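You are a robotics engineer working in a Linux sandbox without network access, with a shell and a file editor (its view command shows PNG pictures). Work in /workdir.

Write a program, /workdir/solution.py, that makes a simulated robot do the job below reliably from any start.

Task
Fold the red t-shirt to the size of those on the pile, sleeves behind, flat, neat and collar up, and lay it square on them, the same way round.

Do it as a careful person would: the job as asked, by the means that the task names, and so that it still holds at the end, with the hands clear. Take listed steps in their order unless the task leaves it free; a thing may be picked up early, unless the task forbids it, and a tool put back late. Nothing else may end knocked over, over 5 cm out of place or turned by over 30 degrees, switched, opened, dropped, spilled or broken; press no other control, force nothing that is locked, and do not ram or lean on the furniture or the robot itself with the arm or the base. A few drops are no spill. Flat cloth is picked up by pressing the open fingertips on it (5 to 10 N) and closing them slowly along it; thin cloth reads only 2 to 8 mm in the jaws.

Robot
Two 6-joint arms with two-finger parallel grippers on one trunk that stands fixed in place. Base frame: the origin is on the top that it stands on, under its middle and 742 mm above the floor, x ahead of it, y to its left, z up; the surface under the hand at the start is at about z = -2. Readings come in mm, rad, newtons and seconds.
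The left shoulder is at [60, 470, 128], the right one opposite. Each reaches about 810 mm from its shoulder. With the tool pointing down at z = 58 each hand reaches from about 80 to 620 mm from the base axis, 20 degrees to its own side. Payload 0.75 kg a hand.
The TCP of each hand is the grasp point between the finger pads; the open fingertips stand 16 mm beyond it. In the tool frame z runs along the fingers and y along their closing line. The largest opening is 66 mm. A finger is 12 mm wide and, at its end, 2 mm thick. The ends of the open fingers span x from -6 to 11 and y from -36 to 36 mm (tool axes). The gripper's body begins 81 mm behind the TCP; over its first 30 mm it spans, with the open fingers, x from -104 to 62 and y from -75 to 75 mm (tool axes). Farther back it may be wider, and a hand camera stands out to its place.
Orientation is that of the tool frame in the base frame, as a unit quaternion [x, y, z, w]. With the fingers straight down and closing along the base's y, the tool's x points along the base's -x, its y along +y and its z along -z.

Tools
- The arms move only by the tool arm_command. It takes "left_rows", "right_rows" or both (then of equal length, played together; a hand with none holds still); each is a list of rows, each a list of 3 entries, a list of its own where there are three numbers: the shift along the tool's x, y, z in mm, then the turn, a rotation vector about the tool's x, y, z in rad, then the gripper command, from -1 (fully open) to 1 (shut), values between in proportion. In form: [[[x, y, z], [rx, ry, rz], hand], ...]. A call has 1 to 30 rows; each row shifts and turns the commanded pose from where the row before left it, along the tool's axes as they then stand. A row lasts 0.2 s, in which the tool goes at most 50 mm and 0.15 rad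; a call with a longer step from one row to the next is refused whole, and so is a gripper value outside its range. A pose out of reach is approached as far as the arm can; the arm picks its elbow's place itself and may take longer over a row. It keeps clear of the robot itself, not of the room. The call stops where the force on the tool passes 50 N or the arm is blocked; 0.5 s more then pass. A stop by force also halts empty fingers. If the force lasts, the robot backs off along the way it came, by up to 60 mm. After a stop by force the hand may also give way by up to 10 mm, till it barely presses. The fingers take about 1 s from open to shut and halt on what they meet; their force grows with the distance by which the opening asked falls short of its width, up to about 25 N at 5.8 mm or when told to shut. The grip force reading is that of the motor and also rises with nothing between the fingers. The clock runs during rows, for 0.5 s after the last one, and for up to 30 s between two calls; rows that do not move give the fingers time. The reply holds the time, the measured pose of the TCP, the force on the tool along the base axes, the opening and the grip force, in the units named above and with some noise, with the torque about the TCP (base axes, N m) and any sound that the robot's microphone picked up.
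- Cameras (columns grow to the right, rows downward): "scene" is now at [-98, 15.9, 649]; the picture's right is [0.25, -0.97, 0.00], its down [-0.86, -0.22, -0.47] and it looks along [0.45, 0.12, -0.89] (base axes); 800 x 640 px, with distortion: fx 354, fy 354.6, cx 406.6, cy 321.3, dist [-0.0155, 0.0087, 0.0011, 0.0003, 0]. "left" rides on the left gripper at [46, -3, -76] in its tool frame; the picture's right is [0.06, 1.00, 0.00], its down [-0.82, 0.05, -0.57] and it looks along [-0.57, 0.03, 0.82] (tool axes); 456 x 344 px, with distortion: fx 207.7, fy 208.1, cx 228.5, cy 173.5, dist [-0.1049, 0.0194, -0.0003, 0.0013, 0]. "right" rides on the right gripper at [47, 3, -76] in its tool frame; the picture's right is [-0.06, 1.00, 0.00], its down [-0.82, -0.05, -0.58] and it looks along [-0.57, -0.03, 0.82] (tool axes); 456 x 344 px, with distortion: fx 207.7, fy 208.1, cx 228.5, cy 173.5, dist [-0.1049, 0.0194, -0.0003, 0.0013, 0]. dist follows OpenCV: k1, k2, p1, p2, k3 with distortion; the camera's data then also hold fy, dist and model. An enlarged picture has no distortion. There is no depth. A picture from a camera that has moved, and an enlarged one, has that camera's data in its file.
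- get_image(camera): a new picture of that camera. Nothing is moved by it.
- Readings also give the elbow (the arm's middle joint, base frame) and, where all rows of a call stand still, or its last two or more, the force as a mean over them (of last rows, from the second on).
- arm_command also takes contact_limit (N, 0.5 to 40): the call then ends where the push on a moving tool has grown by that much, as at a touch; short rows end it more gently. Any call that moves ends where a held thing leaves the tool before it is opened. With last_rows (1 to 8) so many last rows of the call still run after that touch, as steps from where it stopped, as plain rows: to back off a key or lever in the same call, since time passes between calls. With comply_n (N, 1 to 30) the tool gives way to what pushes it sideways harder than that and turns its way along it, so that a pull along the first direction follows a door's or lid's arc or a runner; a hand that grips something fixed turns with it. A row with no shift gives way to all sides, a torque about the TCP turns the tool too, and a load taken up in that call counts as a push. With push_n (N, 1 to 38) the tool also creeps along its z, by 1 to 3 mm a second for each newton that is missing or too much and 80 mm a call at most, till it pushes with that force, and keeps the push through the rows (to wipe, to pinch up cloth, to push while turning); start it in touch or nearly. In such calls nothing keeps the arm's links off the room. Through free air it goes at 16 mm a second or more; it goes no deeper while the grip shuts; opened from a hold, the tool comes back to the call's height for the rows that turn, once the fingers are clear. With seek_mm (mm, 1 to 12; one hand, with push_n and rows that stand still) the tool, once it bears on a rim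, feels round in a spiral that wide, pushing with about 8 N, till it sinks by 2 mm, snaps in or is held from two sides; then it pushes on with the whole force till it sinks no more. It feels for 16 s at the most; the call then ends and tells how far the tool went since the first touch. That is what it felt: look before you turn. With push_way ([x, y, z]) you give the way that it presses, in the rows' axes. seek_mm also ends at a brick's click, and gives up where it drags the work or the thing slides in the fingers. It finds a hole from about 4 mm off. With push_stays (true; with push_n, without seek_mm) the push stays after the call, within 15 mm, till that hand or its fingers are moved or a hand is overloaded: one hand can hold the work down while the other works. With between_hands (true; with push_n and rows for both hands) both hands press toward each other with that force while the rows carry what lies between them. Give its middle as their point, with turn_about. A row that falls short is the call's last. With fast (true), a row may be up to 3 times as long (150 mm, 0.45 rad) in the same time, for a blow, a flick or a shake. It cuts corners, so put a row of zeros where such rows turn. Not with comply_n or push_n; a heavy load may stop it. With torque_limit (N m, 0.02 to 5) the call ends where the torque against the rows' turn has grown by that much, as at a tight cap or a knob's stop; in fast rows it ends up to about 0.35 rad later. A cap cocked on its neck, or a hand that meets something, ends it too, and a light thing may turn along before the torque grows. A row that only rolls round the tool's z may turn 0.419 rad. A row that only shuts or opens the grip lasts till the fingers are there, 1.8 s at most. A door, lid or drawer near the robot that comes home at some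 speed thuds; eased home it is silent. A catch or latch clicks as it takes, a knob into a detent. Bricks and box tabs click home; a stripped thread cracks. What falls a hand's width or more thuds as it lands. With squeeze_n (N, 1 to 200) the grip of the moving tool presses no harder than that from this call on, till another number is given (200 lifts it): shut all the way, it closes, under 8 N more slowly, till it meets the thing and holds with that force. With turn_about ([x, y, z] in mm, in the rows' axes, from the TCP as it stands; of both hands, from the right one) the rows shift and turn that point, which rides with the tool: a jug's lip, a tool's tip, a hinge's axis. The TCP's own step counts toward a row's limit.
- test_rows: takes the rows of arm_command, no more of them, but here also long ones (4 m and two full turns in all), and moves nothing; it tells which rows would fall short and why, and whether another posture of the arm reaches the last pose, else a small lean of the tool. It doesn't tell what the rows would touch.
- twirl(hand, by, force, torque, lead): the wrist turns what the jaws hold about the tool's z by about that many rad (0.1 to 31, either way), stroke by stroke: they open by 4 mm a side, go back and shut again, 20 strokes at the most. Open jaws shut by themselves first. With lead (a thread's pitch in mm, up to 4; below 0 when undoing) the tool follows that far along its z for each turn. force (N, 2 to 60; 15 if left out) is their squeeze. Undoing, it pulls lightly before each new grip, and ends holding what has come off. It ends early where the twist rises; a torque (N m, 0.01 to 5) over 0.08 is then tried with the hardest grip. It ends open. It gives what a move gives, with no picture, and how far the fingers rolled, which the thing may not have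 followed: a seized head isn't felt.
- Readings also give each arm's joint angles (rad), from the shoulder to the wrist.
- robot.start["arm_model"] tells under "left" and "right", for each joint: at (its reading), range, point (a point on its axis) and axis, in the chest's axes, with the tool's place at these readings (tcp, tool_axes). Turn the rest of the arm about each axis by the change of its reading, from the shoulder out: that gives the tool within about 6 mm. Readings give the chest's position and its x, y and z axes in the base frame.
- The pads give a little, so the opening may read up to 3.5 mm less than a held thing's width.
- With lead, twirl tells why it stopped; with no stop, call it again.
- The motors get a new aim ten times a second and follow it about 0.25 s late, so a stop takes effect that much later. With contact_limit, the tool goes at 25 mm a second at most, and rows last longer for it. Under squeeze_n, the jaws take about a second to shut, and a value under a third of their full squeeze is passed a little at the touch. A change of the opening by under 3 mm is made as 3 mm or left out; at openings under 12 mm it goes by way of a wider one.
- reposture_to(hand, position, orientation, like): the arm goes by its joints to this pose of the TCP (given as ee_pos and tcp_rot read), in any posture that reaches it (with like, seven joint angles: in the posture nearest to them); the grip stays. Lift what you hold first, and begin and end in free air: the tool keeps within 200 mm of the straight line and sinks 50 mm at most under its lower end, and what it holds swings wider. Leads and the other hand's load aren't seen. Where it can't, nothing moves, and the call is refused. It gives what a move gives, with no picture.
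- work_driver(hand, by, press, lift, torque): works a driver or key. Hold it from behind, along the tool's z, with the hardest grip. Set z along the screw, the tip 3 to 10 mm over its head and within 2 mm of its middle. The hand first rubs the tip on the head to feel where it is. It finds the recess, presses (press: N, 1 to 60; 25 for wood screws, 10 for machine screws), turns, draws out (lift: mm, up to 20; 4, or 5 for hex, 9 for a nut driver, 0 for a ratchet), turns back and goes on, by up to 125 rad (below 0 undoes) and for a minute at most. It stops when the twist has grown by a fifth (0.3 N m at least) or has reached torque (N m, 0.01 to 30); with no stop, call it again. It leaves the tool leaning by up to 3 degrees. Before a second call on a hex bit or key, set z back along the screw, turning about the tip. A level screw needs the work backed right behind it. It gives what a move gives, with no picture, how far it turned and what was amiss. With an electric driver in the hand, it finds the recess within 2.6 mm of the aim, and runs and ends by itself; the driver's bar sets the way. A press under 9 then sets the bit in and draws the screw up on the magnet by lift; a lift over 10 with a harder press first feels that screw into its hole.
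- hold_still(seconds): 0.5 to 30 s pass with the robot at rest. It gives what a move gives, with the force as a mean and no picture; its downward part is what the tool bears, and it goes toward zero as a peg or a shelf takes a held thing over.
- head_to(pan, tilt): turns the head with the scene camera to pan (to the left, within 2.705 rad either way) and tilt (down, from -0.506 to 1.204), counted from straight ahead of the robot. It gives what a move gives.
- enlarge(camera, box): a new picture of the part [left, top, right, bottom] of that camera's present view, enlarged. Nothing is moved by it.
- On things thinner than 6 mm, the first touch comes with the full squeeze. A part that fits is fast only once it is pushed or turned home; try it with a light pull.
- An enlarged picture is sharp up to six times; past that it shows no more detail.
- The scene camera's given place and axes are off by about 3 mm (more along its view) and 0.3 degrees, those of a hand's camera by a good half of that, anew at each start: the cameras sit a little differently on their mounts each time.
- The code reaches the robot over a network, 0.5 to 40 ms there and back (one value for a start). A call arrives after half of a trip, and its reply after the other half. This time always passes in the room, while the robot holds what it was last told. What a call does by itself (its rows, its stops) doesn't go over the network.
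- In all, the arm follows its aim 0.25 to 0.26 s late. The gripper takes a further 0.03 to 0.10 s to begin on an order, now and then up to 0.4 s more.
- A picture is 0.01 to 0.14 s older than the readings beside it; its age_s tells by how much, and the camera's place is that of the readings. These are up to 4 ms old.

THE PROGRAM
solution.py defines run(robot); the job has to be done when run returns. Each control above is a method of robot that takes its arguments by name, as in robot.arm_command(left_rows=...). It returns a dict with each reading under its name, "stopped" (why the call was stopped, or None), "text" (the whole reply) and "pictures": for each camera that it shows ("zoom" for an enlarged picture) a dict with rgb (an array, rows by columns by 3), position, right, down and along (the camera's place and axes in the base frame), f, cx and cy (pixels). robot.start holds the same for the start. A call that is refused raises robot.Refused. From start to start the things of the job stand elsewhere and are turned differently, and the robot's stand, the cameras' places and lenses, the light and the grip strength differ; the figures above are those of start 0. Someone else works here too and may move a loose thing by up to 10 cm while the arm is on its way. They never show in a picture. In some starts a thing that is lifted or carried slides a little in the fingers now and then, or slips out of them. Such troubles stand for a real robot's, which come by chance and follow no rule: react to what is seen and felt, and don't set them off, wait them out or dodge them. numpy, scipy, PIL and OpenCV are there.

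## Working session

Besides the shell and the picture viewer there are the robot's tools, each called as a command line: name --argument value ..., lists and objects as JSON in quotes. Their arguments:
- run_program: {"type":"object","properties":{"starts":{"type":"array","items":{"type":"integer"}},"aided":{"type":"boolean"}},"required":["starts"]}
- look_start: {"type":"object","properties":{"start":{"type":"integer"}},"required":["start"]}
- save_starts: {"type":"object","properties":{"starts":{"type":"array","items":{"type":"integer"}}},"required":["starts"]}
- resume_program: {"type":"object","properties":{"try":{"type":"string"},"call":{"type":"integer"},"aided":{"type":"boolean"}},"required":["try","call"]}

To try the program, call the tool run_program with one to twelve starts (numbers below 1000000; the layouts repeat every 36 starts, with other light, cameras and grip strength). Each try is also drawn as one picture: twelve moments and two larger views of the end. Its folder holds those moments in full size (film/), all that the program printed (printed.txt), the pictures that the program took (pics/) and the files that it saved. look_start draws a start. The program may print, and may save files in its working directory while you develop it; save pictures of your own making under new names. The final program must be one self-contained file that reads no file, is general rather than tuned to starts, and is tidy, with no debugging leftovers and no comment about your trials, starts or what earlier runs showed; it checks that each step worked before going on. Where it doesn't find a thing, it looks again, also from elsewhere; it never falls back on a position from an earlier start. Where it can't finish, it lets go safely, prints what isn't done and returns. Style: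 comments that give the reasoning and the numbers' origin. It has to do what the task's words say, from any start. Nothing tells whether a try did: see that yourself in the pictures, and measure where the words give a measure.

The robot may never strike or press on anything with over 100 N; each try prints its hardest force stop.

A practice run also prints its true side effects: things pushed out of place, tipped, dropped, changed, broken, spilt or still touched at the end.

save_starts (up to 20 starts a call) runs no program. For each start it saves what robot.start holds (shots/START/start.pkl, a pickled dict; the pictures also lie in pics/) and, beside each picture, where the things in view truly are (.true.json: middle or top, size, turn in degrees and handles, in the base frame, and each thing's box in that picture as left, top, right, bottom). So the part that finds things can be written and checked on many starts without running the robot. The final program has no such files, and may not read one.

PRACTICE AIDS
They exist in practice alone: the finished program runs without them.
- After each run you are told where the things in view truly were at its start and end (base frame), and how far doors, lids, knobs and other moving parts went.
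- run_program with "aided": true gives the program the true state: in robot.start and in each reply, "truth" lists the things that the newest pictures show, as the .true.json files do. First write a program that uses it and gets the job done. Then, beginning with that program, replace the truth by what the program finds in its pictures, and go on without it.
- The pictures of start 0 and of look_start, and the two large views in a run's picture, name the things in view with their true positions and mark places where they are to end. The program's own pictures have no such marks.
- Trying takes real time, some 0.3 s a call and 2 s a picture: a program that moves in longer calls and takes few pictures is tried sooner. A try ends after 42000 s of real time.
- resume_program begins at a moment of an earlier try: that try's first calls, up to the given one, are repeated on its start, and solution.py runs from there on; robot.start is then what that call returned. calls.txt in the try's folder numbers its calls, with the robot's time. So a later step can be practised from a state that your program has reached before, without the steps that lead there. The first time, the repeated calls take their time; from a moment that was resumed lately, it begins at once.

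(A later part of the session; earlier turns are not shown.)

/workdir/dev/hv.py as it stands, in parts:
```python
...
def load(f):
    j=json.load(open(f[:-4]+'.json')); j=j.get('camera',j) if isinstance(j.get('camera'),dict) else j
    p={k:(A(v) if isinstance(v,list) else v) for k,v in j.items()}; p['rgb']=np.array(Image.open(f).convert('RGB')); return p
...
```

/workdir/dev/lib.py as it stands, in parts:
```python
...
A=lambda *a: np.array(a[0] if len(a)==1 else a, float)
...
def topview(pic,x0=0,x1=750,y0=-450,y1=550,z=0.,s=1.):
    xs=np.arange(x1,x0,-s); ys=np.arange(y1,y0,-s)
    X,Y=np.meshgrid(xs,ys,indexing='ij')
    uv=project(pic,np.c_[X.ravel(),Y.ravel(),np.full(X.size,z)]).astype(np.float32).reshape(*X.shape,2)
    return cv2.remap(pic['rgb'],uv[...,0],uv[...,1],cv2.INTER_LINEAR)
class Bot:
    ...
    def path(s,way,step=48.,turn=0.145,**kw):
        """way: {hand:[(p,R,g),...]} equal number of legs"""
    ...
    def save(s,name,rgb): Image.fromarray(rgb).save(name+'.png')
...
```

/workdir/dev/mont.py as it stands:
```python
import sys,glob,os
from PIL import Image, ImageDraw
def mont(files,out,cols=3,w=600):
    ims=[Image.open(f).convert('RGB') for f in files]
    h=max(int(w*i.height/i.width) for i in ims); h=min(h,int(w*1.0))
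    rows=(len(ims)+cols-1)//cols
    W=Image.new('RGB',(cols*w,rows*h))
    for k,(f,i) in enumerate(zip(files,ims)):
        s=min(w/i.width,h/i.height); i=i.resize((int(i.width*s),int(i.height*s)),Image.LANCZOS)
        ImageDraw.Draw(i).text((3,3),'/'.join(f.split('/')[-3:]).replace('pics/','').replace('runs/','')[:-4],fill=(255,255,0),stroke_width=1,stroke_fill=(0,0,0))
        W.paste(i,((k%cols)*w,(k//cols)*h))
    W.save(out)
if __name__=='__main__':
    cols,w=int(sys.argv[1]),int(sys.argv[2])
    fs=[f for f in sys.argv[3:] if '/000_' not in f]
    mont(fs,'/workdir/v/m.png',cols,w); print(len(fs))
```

View /workdir/start0/pics/000_scene.png

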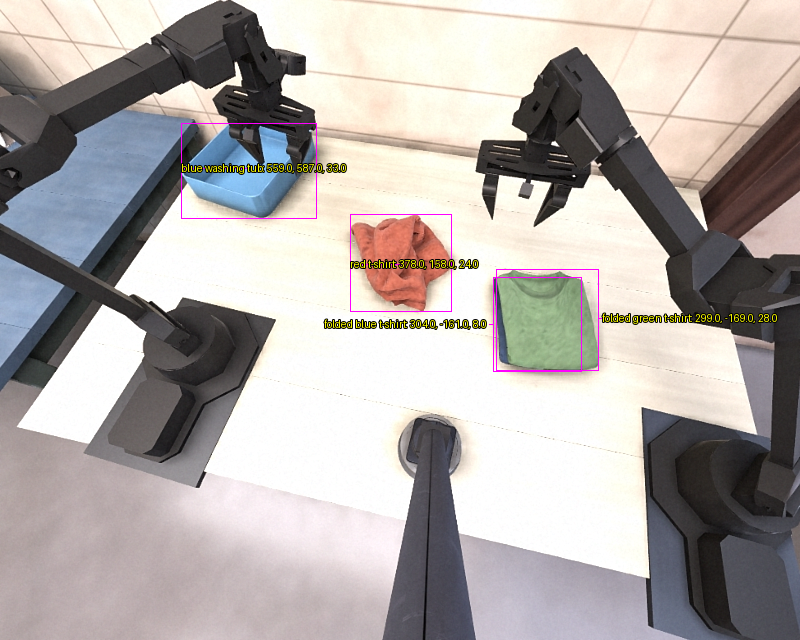

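```bash
cd /workdir && ls runs/012_start1 runs/012_start8 runs/009_start0 runs/026_start8 runs/026_start8/pics | head -100; cat shots/8/pics/*scene*.true.json | head -c 3000; echo; cat runs/012_start8/log.txt | head -50
```

```text
runs/009_start0:
calls.txt
film.png
printed.txt
solution.py
t1.pkl
t1.png

runs/012_start1:
calls.txt
film.png
log.txt
printed.txt
solution.py
t1.pkl
t1.png

runs/012_start8:
calls.txt
film.png
log.txt
printed.txt
solution.py
t1.pkl
t1.png
t2.pkl
t2.png

runs/026_start8:
calls.txt
film
film.png
log.txt
pics
printed.txt
solution.py
t1.pkl
t1.png
t2.pkl
t2.png
t3.pkl
t3.png
t4.pkl
t4.png
t5.pkl
t5.png
t6.pkl
t6.png

runs/026_start8/pics:
032_zoom.json
032_zoom.png
049_scene.json
049_scene.png
050_zoom.json
050_zoom.png
059_zoom.json
059_zoom.png
068_zoom.json
068_zoom.png
070_left.json
070_left.png
078_zoom.json
078_zoom.png
086_scene.json
086_scene.png
087_zoom.json
087_zoom.png
095_zoom.json
095_zoom.png
098_zoom.json
098_zoom.png
103_zoom.json
103_zoom.png
{"time_s": 0.0, "things": [{"name": "red t-shirt", "centre": [311.0, 8.0, 20.0], "corners": [[211.0, 64.0, 2.0], [253.0, -94.0, 0.0], [375.0, -70.0, 26.0], [421.0, 86.0, 2.0]], "top_z": 68.0, "own_corners": [[321.0, 24.0, -4.0], [258.0, 3.0, -4.0], [218.0, -12.0, 0.0], [397.0, 57.0, -4.0]], "lies_open": 0.24, "neck": [198.0, 31.0, -4.0], "box": [417, 241, 516, 366]}, {"name": "folded green t-shirt", "centre": [306.0, -364.0, 24.0], "corners": [[175.0, -343.0, 25.0], [226.0, -472.0, 25.0], [423.0, -418.0, 30.0], [354.0, -245.0, 32.0]], "top_z": 35.0, "box": [600, 281, 737, 397]}, {"name": "folded blue t-shirt", "centre": [309.0, -356.0, 5.0], "corners": [[180.0, -329.0, 8.0], [225.0, -460.0, 7.0], [422.0, -415.0, 11.0], [362.0, -240.0, 12.0]], "top_z": 15.0, "box": [593, 290, 644, 396]}]}
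   T {'centre': [311, 8, 20], 'top_z': 68, 'own_corners': [[321, 24, -4], [258, 3, -4], [218, -12, 0], [397, 57, -4]], 'lies_open': 0.24, 'neck': [198, 31, -4]}
[   90   7.9] touch | l [406.5  74.4  19.2] F[-0.9  2.3  2. ] o34.0 g0.1 | r [230.7 -20.6  16.2] F[0.4 0.5 2.8] o33.8 g0.0 stopped in row 4 (right hand): the force on the tool changed by as much as was asked; the commanded pose now lies on the row's line, as far along as the tool got
[  188  10.7] shut | l [408.3  70.8  18. ] F[ 1.1 -0.7  5.7] o3.1 g20.6 | r [230.8 -19.6  16.3] F[-0.8 -0.4  7. ] o5.8 g20.6 
[  307  14.9] up | l [213.  327.7 429.2] F[ 0.2 -0.2 -3.9] o2.9 g21.0 | r [215. -91. 432.] F[3.3 8.2 8.2] o2.4 g19.0 
   T {'centre': [226, 136, 293], 'top_z': 422, 'own_corners': [[179, 298, 125], [274, 18, 100], [212, -93, 404], [236, 332, 389]], 'lies_open': 0.24, 'neck': [169, 128, 295]}
[  384  18.5] laid | l [496.5 320.7  36.3] F[-5.4  2.1  0.2] o2.9 g20.6 | r [501.4 -86.3  36.6] F[-8.9 -7.5 -0.7] o2.4 g19.2 
   T {'centre': [388, 135, 2], 'top_z': 31, 'own_corners': [[222, 312, -1], [195, -1, 6], [471, -104, 1], [468, 347, 7]], 'lies_open': 0.67, 'neck': [367, 127, 5]}
[  476  30.5] touch | l [228.9 290.7  14.9] F[-0.2  0.5  0.9] o29.8 g0.1 | r [204.6  20.7  12.3] F[-0.2 -0.5  3.9] o30.4 g0.0 stopped in row 5 (right hand): the force on the tool changed by as much as was asked; the commanded pose now lies on the row's line, as far along as the tool got
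[  509  32.9] shut | l [230.3 288.7  14.5] F[-1.8  2.1  7.6] o3.2 g19.9 | r [210.6  21.5  12.4] F[ 0.8 -1.3  7.9] o3.1 g20.3 
[  545  36.4] up | l [184.  259.2 502.6] F[-1.6  2.  -7.3] o3.2 g20.3 | r [191.  -48.7 495.6] F[1.7 6.3 6.9] o3.1 g20.6 
   T {'centre': [196, 107, 282], 'top_z': 501, 'own_corners': [[193, 270, 477], [197, -57, 481], [206, -108, 153], [211, 296, 159]], 'lies_open': 0.15, 'neck': [161, 117, 85]}
[  584  40.8] laid | l [538.1 240.9  22.1] F[-6.8  3.7  1.3] o3.2 g20.6 | r [536.3 -26.5  19.9] F[-9.1 -8.6  1.3] o3.1 g20.6 
[  605  45.2] end | l [229.4 467.8 254.6] F[3.2 0.1 3.2] o33.3 g0.0 | r [ 227.7 -470.6  243.9] F[ 0.3  0.  -0.2] o33.0 g0.1 
   T {'centre': [348, 111, -1], 'top_z': 14, 'own_corners': [[564, 261, 12], [561, -45, 4], [230, -122, 1], [248, 343, 12]], 'lies_open': 0.95, 'neck': [152, 116, -4]}
```

```bash
cd /workdir && python3 dev/mont.py 4 480 runs/012_start*/t1.png && cp v/m.png v/m1.png && python3 dev/mont.py 4 480 runs/009_start*/t*.png runs/012_start8/t2.png runs/010*/t*.png runs/005*/t*.png; cat runs/009_start0/solution.py; cat runs/012_start8/solution.py
```

```text
12
9
import sys; sys.path.insert(0,'/workdir/dev')
from lib import *
def run(robot):
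    b=Bot(robot); b.head(0.25,0.95); b.pic(); t=b.truth(); c=A(t['centre']); oc=A(t['own_corners']); zt=oc[0,2]-1
    d=oc[3]-oc[2]; a=np.arctan2(d[1],d[0])-np.radians(53.7); P=lambda x,y: c+Rz(a)@A(x,y,0)
    s=start_no()
    pts={'left':P(42,104),'right':{0:P(-53,-66),11:P(-53,-66),7:P(-108,-42),29:P(-108,-42),19:P(5,-100),6:P(-53,-66)}[s]}
    W={0:400,11:400,6:400,7:250,29:250,19:330}[s]
    yaws={'left':a+np.radians(-30),'right':a+np.radians(80)}
    pinch(b,pts,yaws,zt,mint=0.25)
    b.pic('left'); b.pic('right')
    yc=130
    xa,xb=(500,170) if s in(0,7,19,6) else (170,500)
    yaws={'left':-1.2,'right':1.2}
    legs(b,{'left':[pts['left']+[0,0,120],(330,yc+W/2,400)],'right':[pts['right']+[0,0,120],(330,yc-W/2,400)]},yaws,mint=0.25); b.say('up')
    b.zoom_at([(330,yc+300,450),(330,yc-300,450),(330,yc,0)]); b.truth()
    legs(b,{'left':[(xa,yc+W/2,380),(xb,yc+W/2,20)],'right':[(xa,yc-W/2,380),(xb,yc-W/2,20)]},yaws,mint=0.25); b.say('laid')
    b.still({'left':[0],'right':[0]}); park(b); b.say('end')
    table_shot(b,'t1')
import sys; sys.path.insert(0,'/workdir/dev')
from lib import *
def run(robot):
    quiet(); b=Bot(robot); s=start_no(); k=[1,2,3,4,5,8,9,10,12,13,15,16].index(s)
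    kw={'squeeze_n':24} if k%3!=0 else {}
    zt=stage1(b,**kw); z,t=table_shot(b,'t1')
    oc=A(t['own_corners'])[:2,:2]; oc=oc[np.argsort(-oc[:,1])]; hd=unit(oc[0]-oc[1]); ax=A(hd[1],-hd[0])
    if t['lies_open']<.45: return
    v=k%4; pts={}; yaws={}
    for h,c,inw in(('left',oc[0],-hd),('right',oc[1],hd)):
        da,di,cl,op,inner=[(10,16,hd,30,31),(5,14,ax,30,20),(16,16,ax-inw,30,28),(7,7,ax+inw,34,22)][v]
        pts[h]=A(*(c+ax*da+inw*di),0); yaws[h]=closing_yaw(cl,-1. if h=='left' else 1.) if v else closing_yaw(cl,0)
        if v==3: yaws[h]=closing_yaw(cl,0)
        if v==2: yaws[h]=closing_yaw(cl,0)
    pinch(b,pts,yaws,zt,opening=op,hover=30,**kw); b.pic('left'); b.pic('right')
    yc=110; W=312-2*inner+8; rot=np.arctan2(hd[1],hd[0])-np.pi/2
    yaws={h:y-rot for h,y in yaws.items()}
    legs(b,{'left':[pts['left']+[20,0,120],(200,yc+W/2,490)],'right':[pts['right']+[20,0,120],(200,yc-W/2,490)]},yaws); b.say('up')
    b.zoom_at([(200,yc+300,500),(200,yc-300,500),(200,yc,0)]); b.truth()
    xa,xb=120,540
    legs(b,{'left':[(xa,yc+W/2,430),(xb-20,yc+W/2,25),(xb,yc+W/2,0)],'right':[(xa,yc-W/2,430),(xb-20,yc-W/2,25),(xb,yc-W/2,0)]},yaws); b.say('laid')
    b.still({'left':[0],'right':[0]}); park(b); b.say('end')
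    table_shot(b,'t2')
```

View /workdir/v/m1.png

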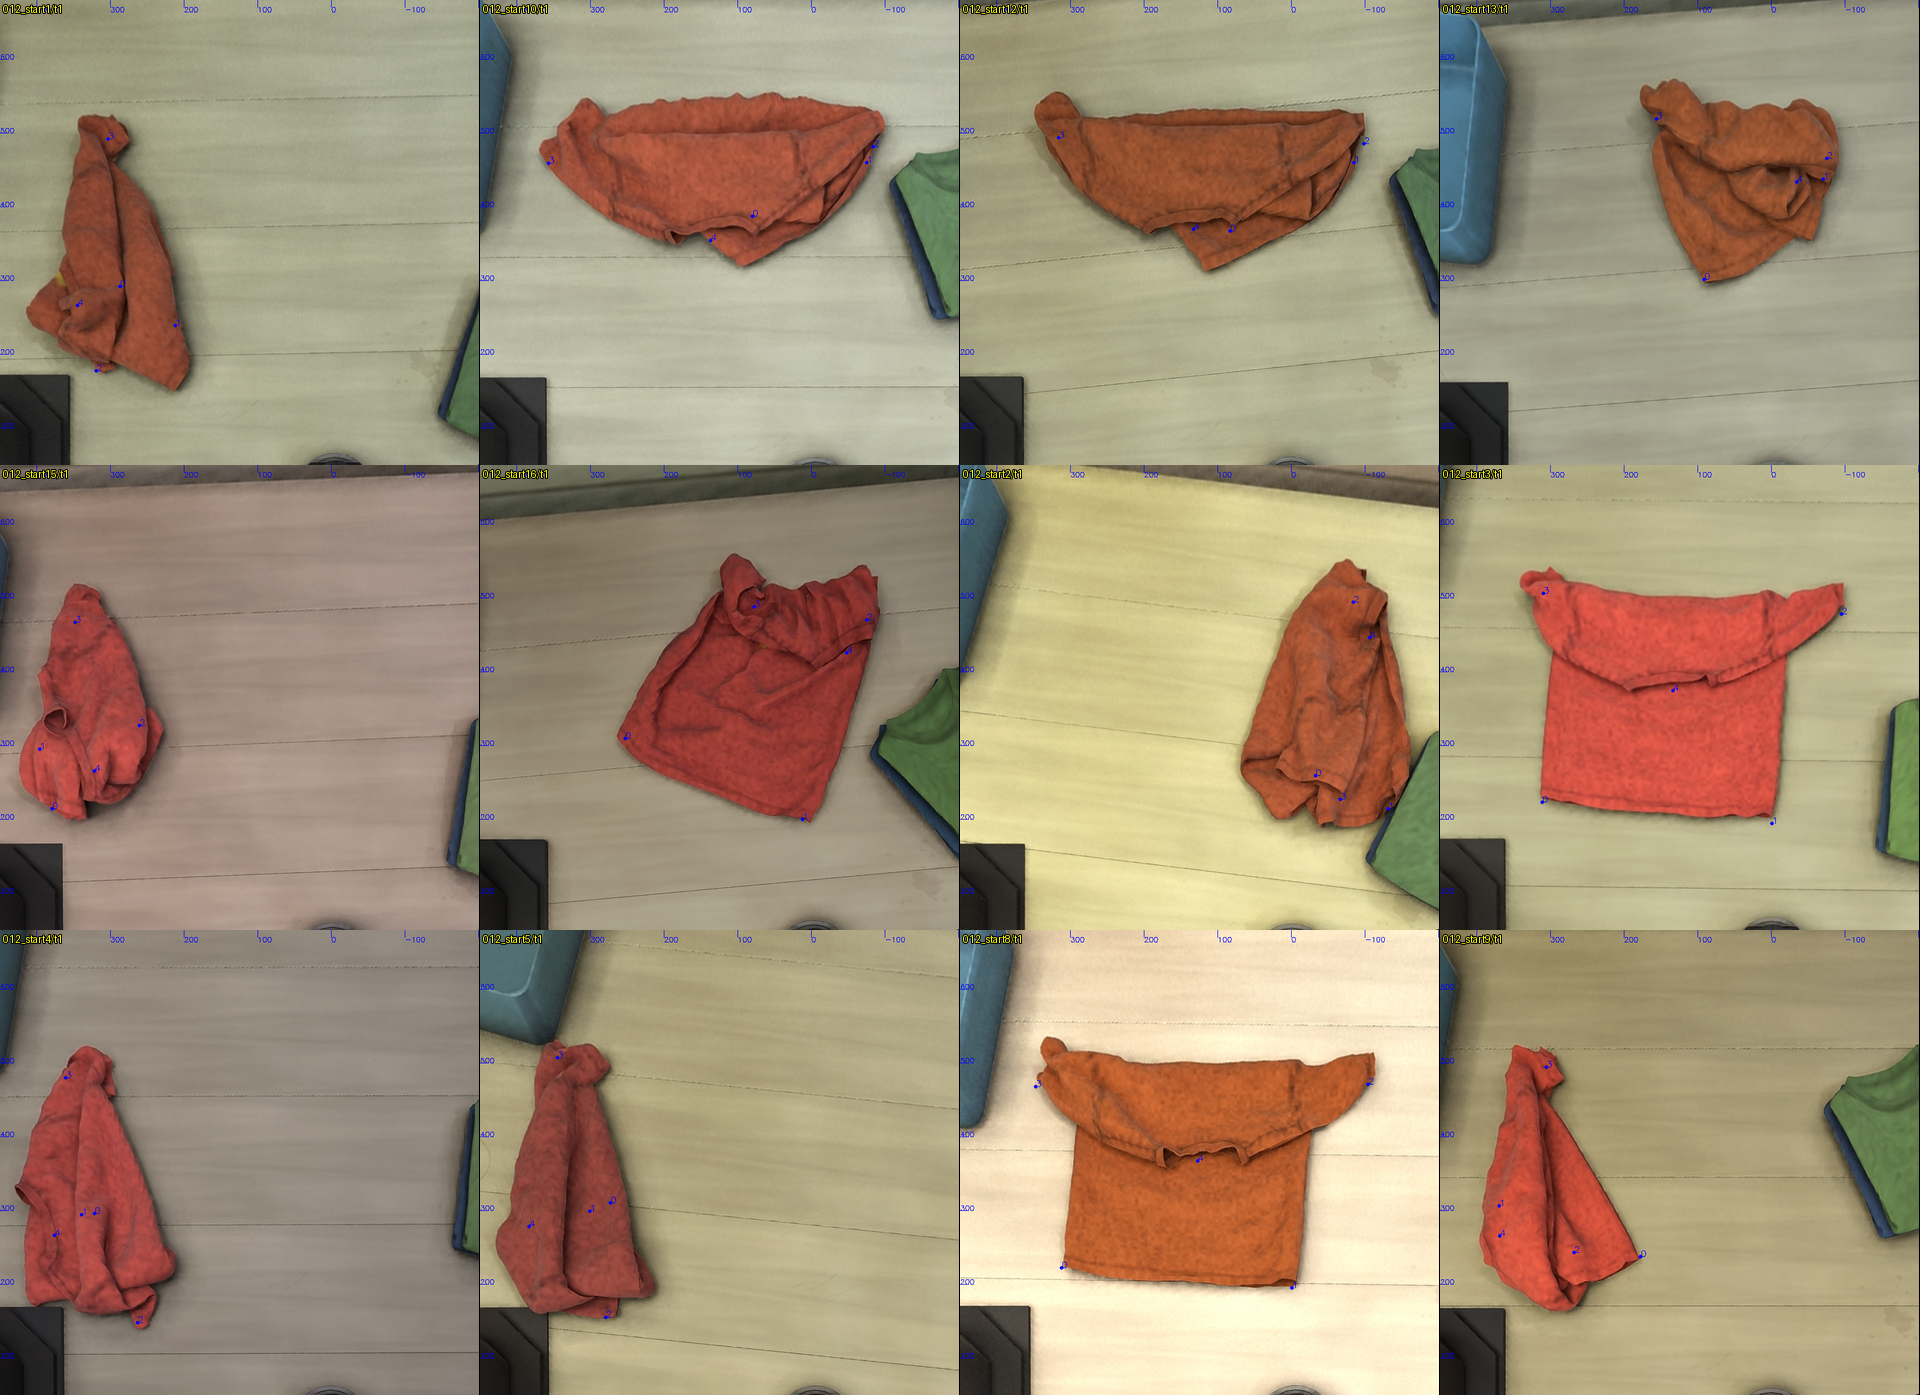

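View /workdir/v/m.png

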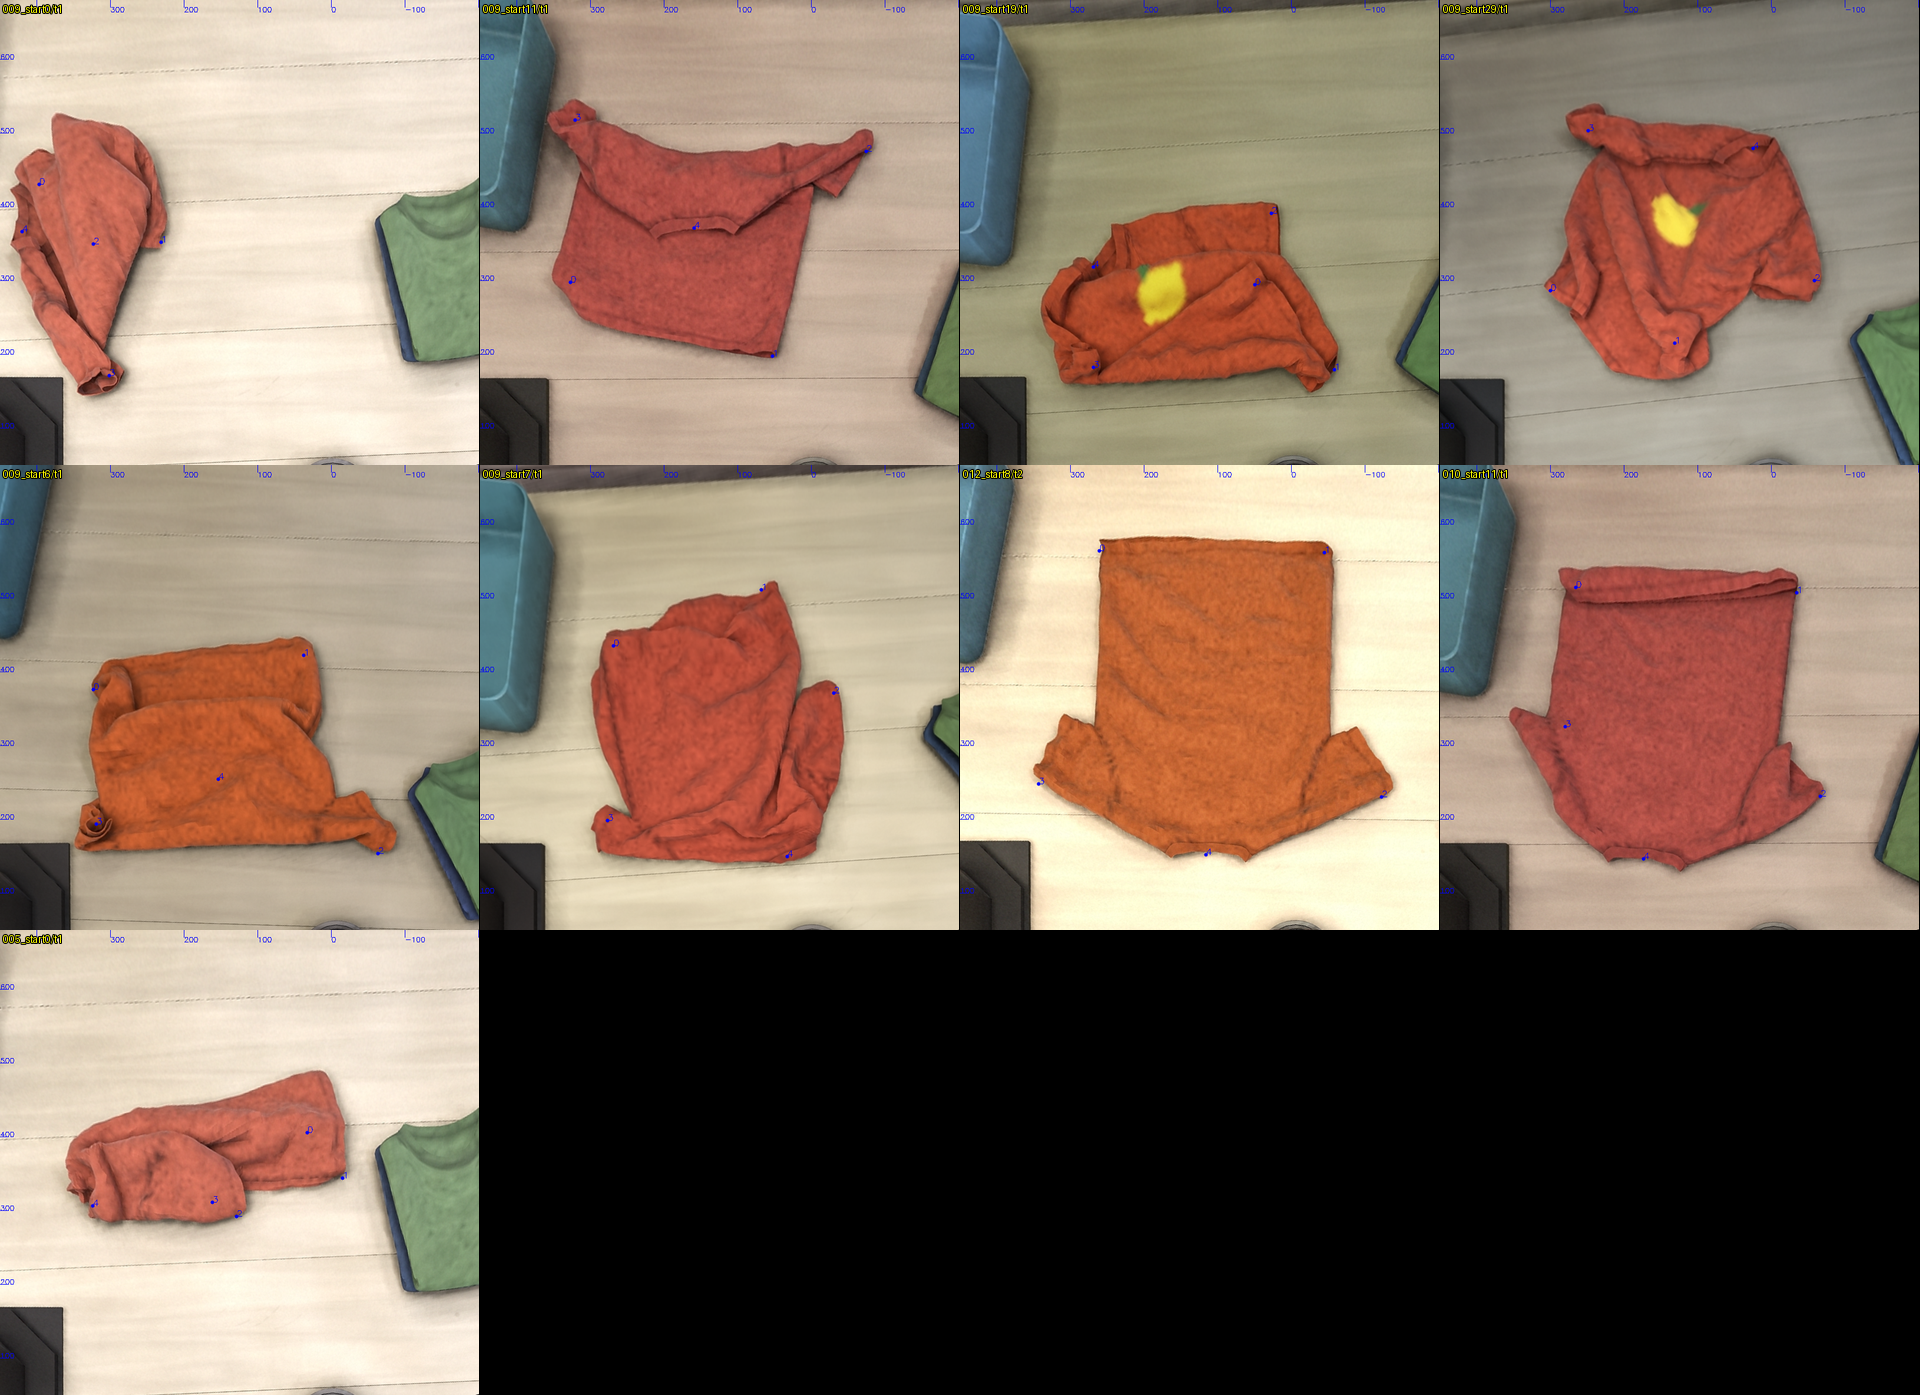

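```bash
cd /workdir && ls runs/021_start8 runs/025_start8 runs/022_start8; python3 dev/mont.py 5 380 runs/015_start8/t*.png runs/021_start8/t*.png runs/022_start8/t*.png runs/025_start8/t*.png runs/026_start8/t[1-3].png
```

```text
runs/021_start8:
calls.txt
film
film.png
log.txt
pics
printed.txt
solution.py
t1.pkl
t1.png
t2.pkl
t2.png
t3.pkl
t3.png
t4.pkl
t4.png

runs/022_start8:
calls.txt
film
film.png
log.txt
pics
printed.txt
solution.py
t1.pkl
t1.png
t2.pkl
t2.png
t3.pkl
t3.png
t4.pkl
t4.png

runs/025_start8:
calls.txt
film
film.png
log.txt
pics
printed.txt
solution.py
t0.pkl
t0.png
t1.pkl
t1.png
t2.pkl
t2.png
t3.pkl
t3.png
t4.pkl
t4.png
18
```

View /workdir/v/m.png

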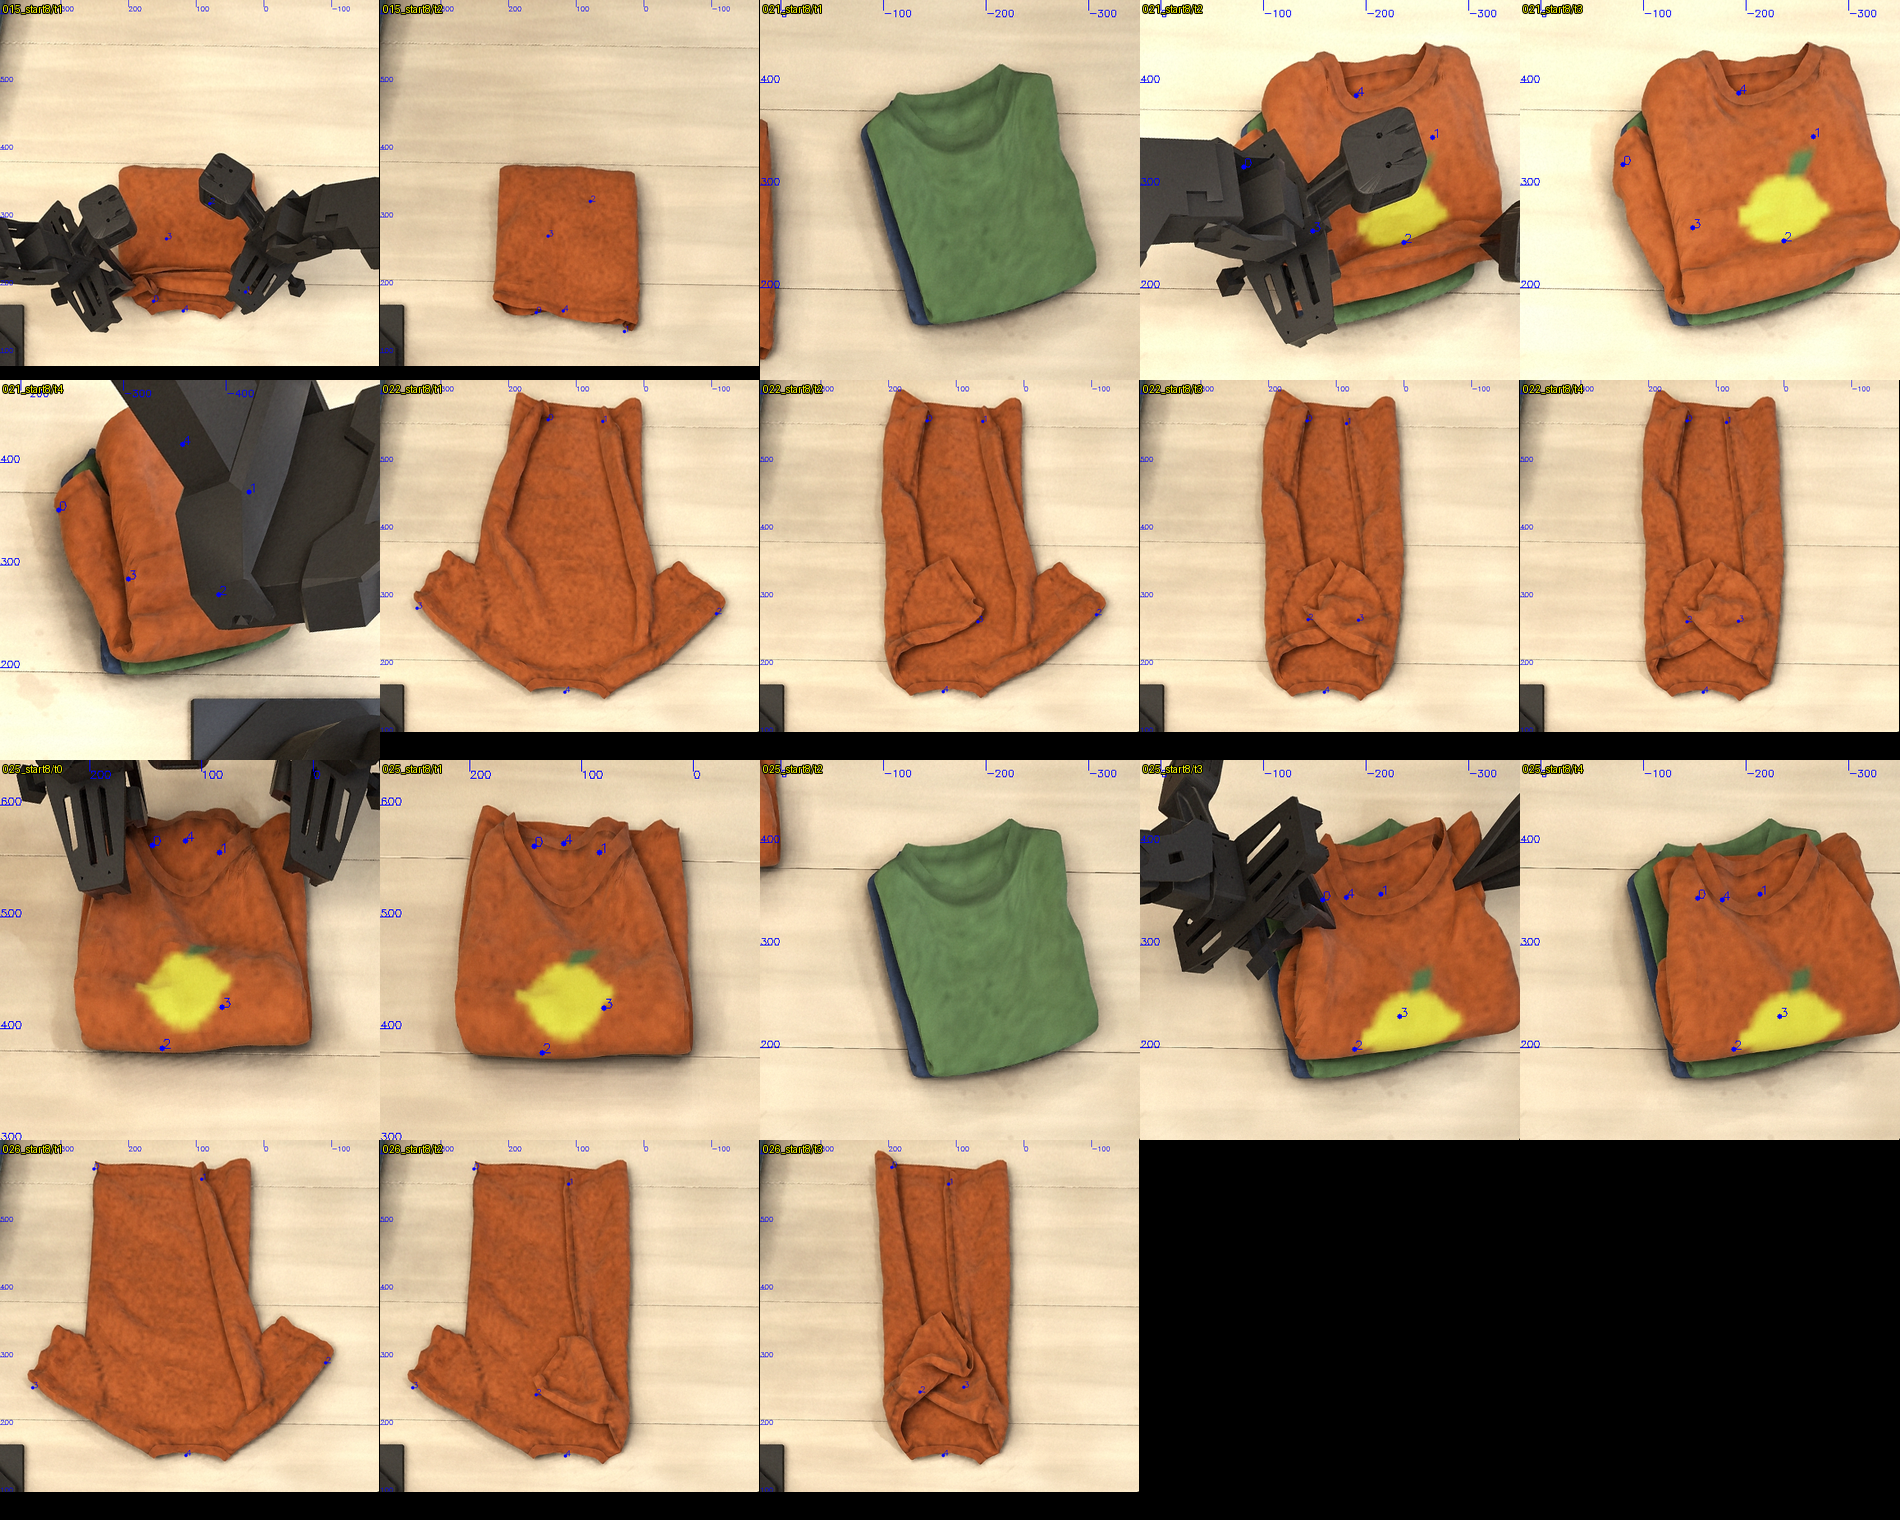

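View /workdir/runs/021_start8/film.png

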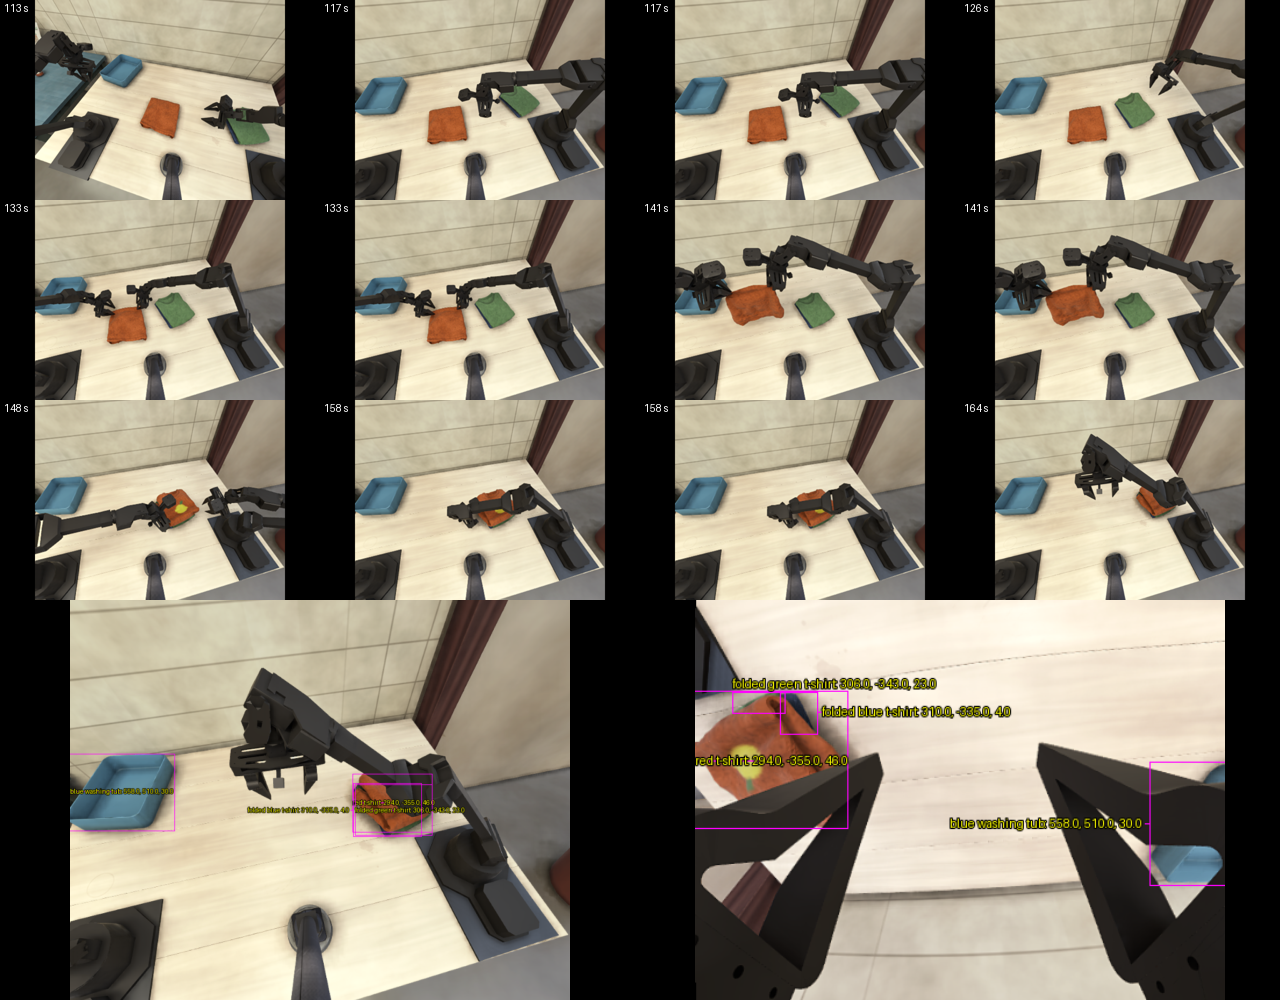

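```bash
cd /workdir && python3 - <<'E'
import json,glob,numpy as np,pickle
for s in range(36):
    th={t['name']:t for t in json.load(open(glob.glob(f'shots/{s}/pics/*scene*.true.json')[0]))['things']}
    g=th['folded green t-shirt']; C=np.array(g['corners']); 
    t=th.get('blue washing tub')
    st=pickle.load(open(f'shots/{s}/start.pkl','rb'))
    print(s,'pile',np.array(g['centre']).astype(int),g['top_z'],'tub',t and np.array(t['centre'][:2]).astype(int),'heap',np.array(th['red t-shirt']['centre'][:2]).astype(int),'neck',np.array(th['red t-shirt']['neck']).astype(int),'L',np.array(st['left_ee_pos']).astype(int),'R',np.array(st['right_ee_pos']).astype(int),st['head pan, tilt'], [k for k in th if 't-shirt' not in k and 'tub' not in k])
print(st.keys()); print({k:v for k,v in st['pictures']['scene'].items() if k!='rgb'})
E
```

```text
0 pile [ 299 -169   28] 38.0 tub [559 587] heap [378 158] neck [270 118  -1] L [364 363 227] R [350 -43 224] [0.251, 1.087] []
1 pile [ 168 -260   24] 34.0 tub None heap [306 163] neck [203 112  -5] L [294 298 350] R [ 395 -469  203] [0.129, 0.885] []
2 pile [ 182 -225   28] 39.0 tub [531 521] heap [217  54] neck [107  88   0] L [334 351 264] R [ 395 -471  202] [0.251, 1.164] []
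3 pile [ 232 -246   26] 36.0 tub None heap [376 121] neck [266 154  -3] L [278 217 292] R [288 -17 223] [0.255, 0.986] []
4 pile [ 328 -272   22] 33.0 tub None heap [405 105] neck [291  88  -6] L [302 183 281] R [346 -67 219] [0.18, 0.948] []
5 pile [ 446 -407   26] 37.0 tub None heap [417   3] neck [313  53  -2] L [315 157 224] R [ 329 -125  224] [-0.106, 0.883] []
6 pile [ 182 -222   26] 37.0 tub [595 509] heap [276  62] neck [163  40  -2] L [357 214 225] R [284 -47 266] [0.302, 1.18] []
7 pile [ 302 -283   20] 31.0 tub [461 469] heap [239  70] neck [127  43  -8] L [319 148 244] R [ 314 -159  277] [0.07, 1.072] []
8 pile [ 306 -364   24] 35.0 tub None heap [311   8] neck [198  31  -4] L [299 188 264] R [341 -89 222] [0.237, 1.084] []
9 pile [ 385 -195   24] 34.0 tub [521 553] heap [322  54] neck [208  64  -5] L [316 274 296] R [350 -41 221] [-0.009, 0.967] []
10 pile [ 361 -219   26] 37.0 tub [504 533] heap [269 110] neck [155 104  -2] L [353 304 292] R [348 -53 224] [0.003, 1.011] []
11 pile [ 203 -258   22] 33.0 tub [517 478] heap [290  65] neck [176  49  -6] L [372 188 221] R [ 326 -132  220] [0.093, 0.874] []
12 pile [ 370 -252   24] 35.0 tub [469 632] heap [244 178] neck [129 182  -4] L [340 436 288] R [ 394 -468  202] [0.476, 1.101] []
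13 pile [ 345 -336   29] 39.0 tub [468 481] heap [193  46] neck [79 40  0] L [312 164 247] R [274 -87 271] [0.171, 1.147] []
14 pile [ 242 -192   23] 33.0 tub [444 598] heap [193 150] neck [ 84 187  -6] L [335 412 327] R [ 395 -469  202] [0.286, 1.154] []
15 pile [ 213 -263   29] 40.0 tub [458 554] heap [221  42] neck [114  82   1] L [352 441 273] R [288 -21 226] [-0.126, 1.065] []
16 pile [ 272 -209   20] 31.0 tub [411 602] heap [125 138] neck [ 16 174  -8] L [328 425 277] R [ 395 -470  202] [0.572, 1.201] []
17 pile [ 344 -420   28] 38.0 tub None heap [357  84] neck [256  29  -1] L [320 146 226] R [273 -93 274] [0.454, 1.089] []
18 pile [  96 -234   23] 34.0 tub [428 585] heap [209 167] neck [ 95 180  -5] L [294 382 255] R [ 394 -469  202] [0.22, 1.124] []
19 pile [ 223 -266   25] 36.0 tub [461 475] heap [195  25] neck [82  2 -3] L [328 127 224] R [ 322 -142  244] [0.03, 1.143] []
20 pile [ 326 -415   24] 35.0 tub [516 401] heap [213 -23] neck [111  30  -4] L [347  57 222] R [ 299 -186  289] [-0.244, 1.03] []
21 pile [ 252 -213   25] 36.0 tub None heap [410 114] neck [297 129  -3] L [288 304 342] R [ 395 -469  203] [0.038, 0.906] []
22 pile [ 264 -243   22] 32.0 tub [522 472] heap [191  75] neck [81 44 -7] L [375 302 221] R [286 -42 261] [0.522, 1.159] []
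23 pile [ 160 -261   27] 37.0 tub [628 490] heap [313  13] neck [201  39  -2] L [347 232 248] R [350 -44 224] [-0.274, 1.161] []
24 pile [ 392 -374   29] 39.0 tub None heap [449  64] neck [335  57   0] L [322 142 227] R [275 -85 270] [0.258, 0.951] []
25 pile [ 282 -297   20] 31.0 tub [452 538] heap [220 123] neck [114  78  -8] L [316 349 302] R [ 395 -469  202] [0.452, 1.045] []
26 pile [ 321 -345   21] 32.0 tub None heap [293   5] neck [179  23  -7] L [309 169 270] R [273 -90 279] [0.176, 1.201] []
27 pile [ 363 -328   30] 40.0 tub [558 472] heap [286 -16] neck [172 -28   1] L [316 154 228] R [338 -96 227] [-0.316, 0.993] []
28 pile [ 384 -338   22] 33.0 tub None heap [273  72] neck [165 110  -6] L [310 280 329] R [345 -68 219] [-0.089, 1.059] []
29 pile [ 167 -230   24] 35.0 tub [441 589] heap [295  83] neck [183  58  -4] L [299 346 315] R [288 -16 221] [0.368, 1.002] []
30 pile [ 294 -336   23] 33.0 tub None heap [335 -59] neck [221 -68  -6] L [338  96 220] R [ 311 -165  261] [0.054, 1.117] []
31 pile [ 344 -530   24] 35.0 tub None heap [ 393 -136] neck [ 279 -149   -4] L [345  63 222] R [ 365 -272  263] [-0.119, 1.061] []
32 pile [ 272 -286   26] 37.0 tub None heap [359 110] neck [244  99  -2] L [297 191 280] R [347 -61 224] [0.271, 1.014] []
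33 pile [ 424 -422   29] 40.0 tub [558 392] heap [ 358 -104] neck [244 -92   1] L [341  86 226] R [ 356 -217  228] [-0.274, 1.028] []
34 pile [ 212 -276   27] 37.0 tub None heap [377  25] neck [263  35  -2] L [352 223 226] R [348 -49 223] [0.075, 0.895] []
35 pile [ 312 -356   22] 33.0 tub [425 482] heap [216  45] neck [105  76  -6] L [311 167 262] R [ 333 -113  220] [0.105, 1.183] []
dict_keys(['stopped', 'text', 'time', 'left_ee_pos', 'left_tcp_rot', 'left_contact_force', 'left_torque', 'left_opening', 'left_grip_force', 'left_joint angles', 'left_elbow', 'right_ee_pos', 'right_tcp_rot', 'right_contact_force', 'right_torque', 'right_opening', 'right_grip_force', 'right_joint angles', 'right_elbow', 'chest position', 'chest axes', 'head pan, tilt', 'pictures', 'arm_model'])
{'position': array([-103.1,    5.9,  643.2]), 'right': array([ 0.1049, -0.9945,  0.    ]), 'down': array([-0.9206, -0.0971, -0.3783]), 'along': array([ 0.3762,  0.0397, -0.9257]), 'f': 357.9, 'cx': 406.6, 'cy': 321.3, 'fy': 358.6, 'dist': array([-0.0155,  0.0087,  0.0011,  0.0003,  0.    ]), 'model': 'radial', 'age_s': 0.101}
```

```bash
cd /workdir && python3 - <<'E'
import sys; sys.path.insert(0,'dev')
from lib import *
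ims=[]
for s in range(36):
    st=pickle.load(open(f'shots/{s}/start.pkl','rb')); p={k:(A(v) if isinstance(v,list) else v) for k,v in st['pictures']['scene'].items()}
    tv=topview(p,-150,800,-850,750,z=-4,s=5).copy(); cv2.putText(tv,str(s),(2,15),0,.5,(255,255,0),2)
    cv2.line(tv,(0,40),(320,40),(255,0,255),1)
    ims.append(tv)
Image.fromarray(np.vstack([np.hstack(ims[i:i+6]) for i in range(0,36,6)])).save('v/m.png')
E
```

```text
(no output)
```

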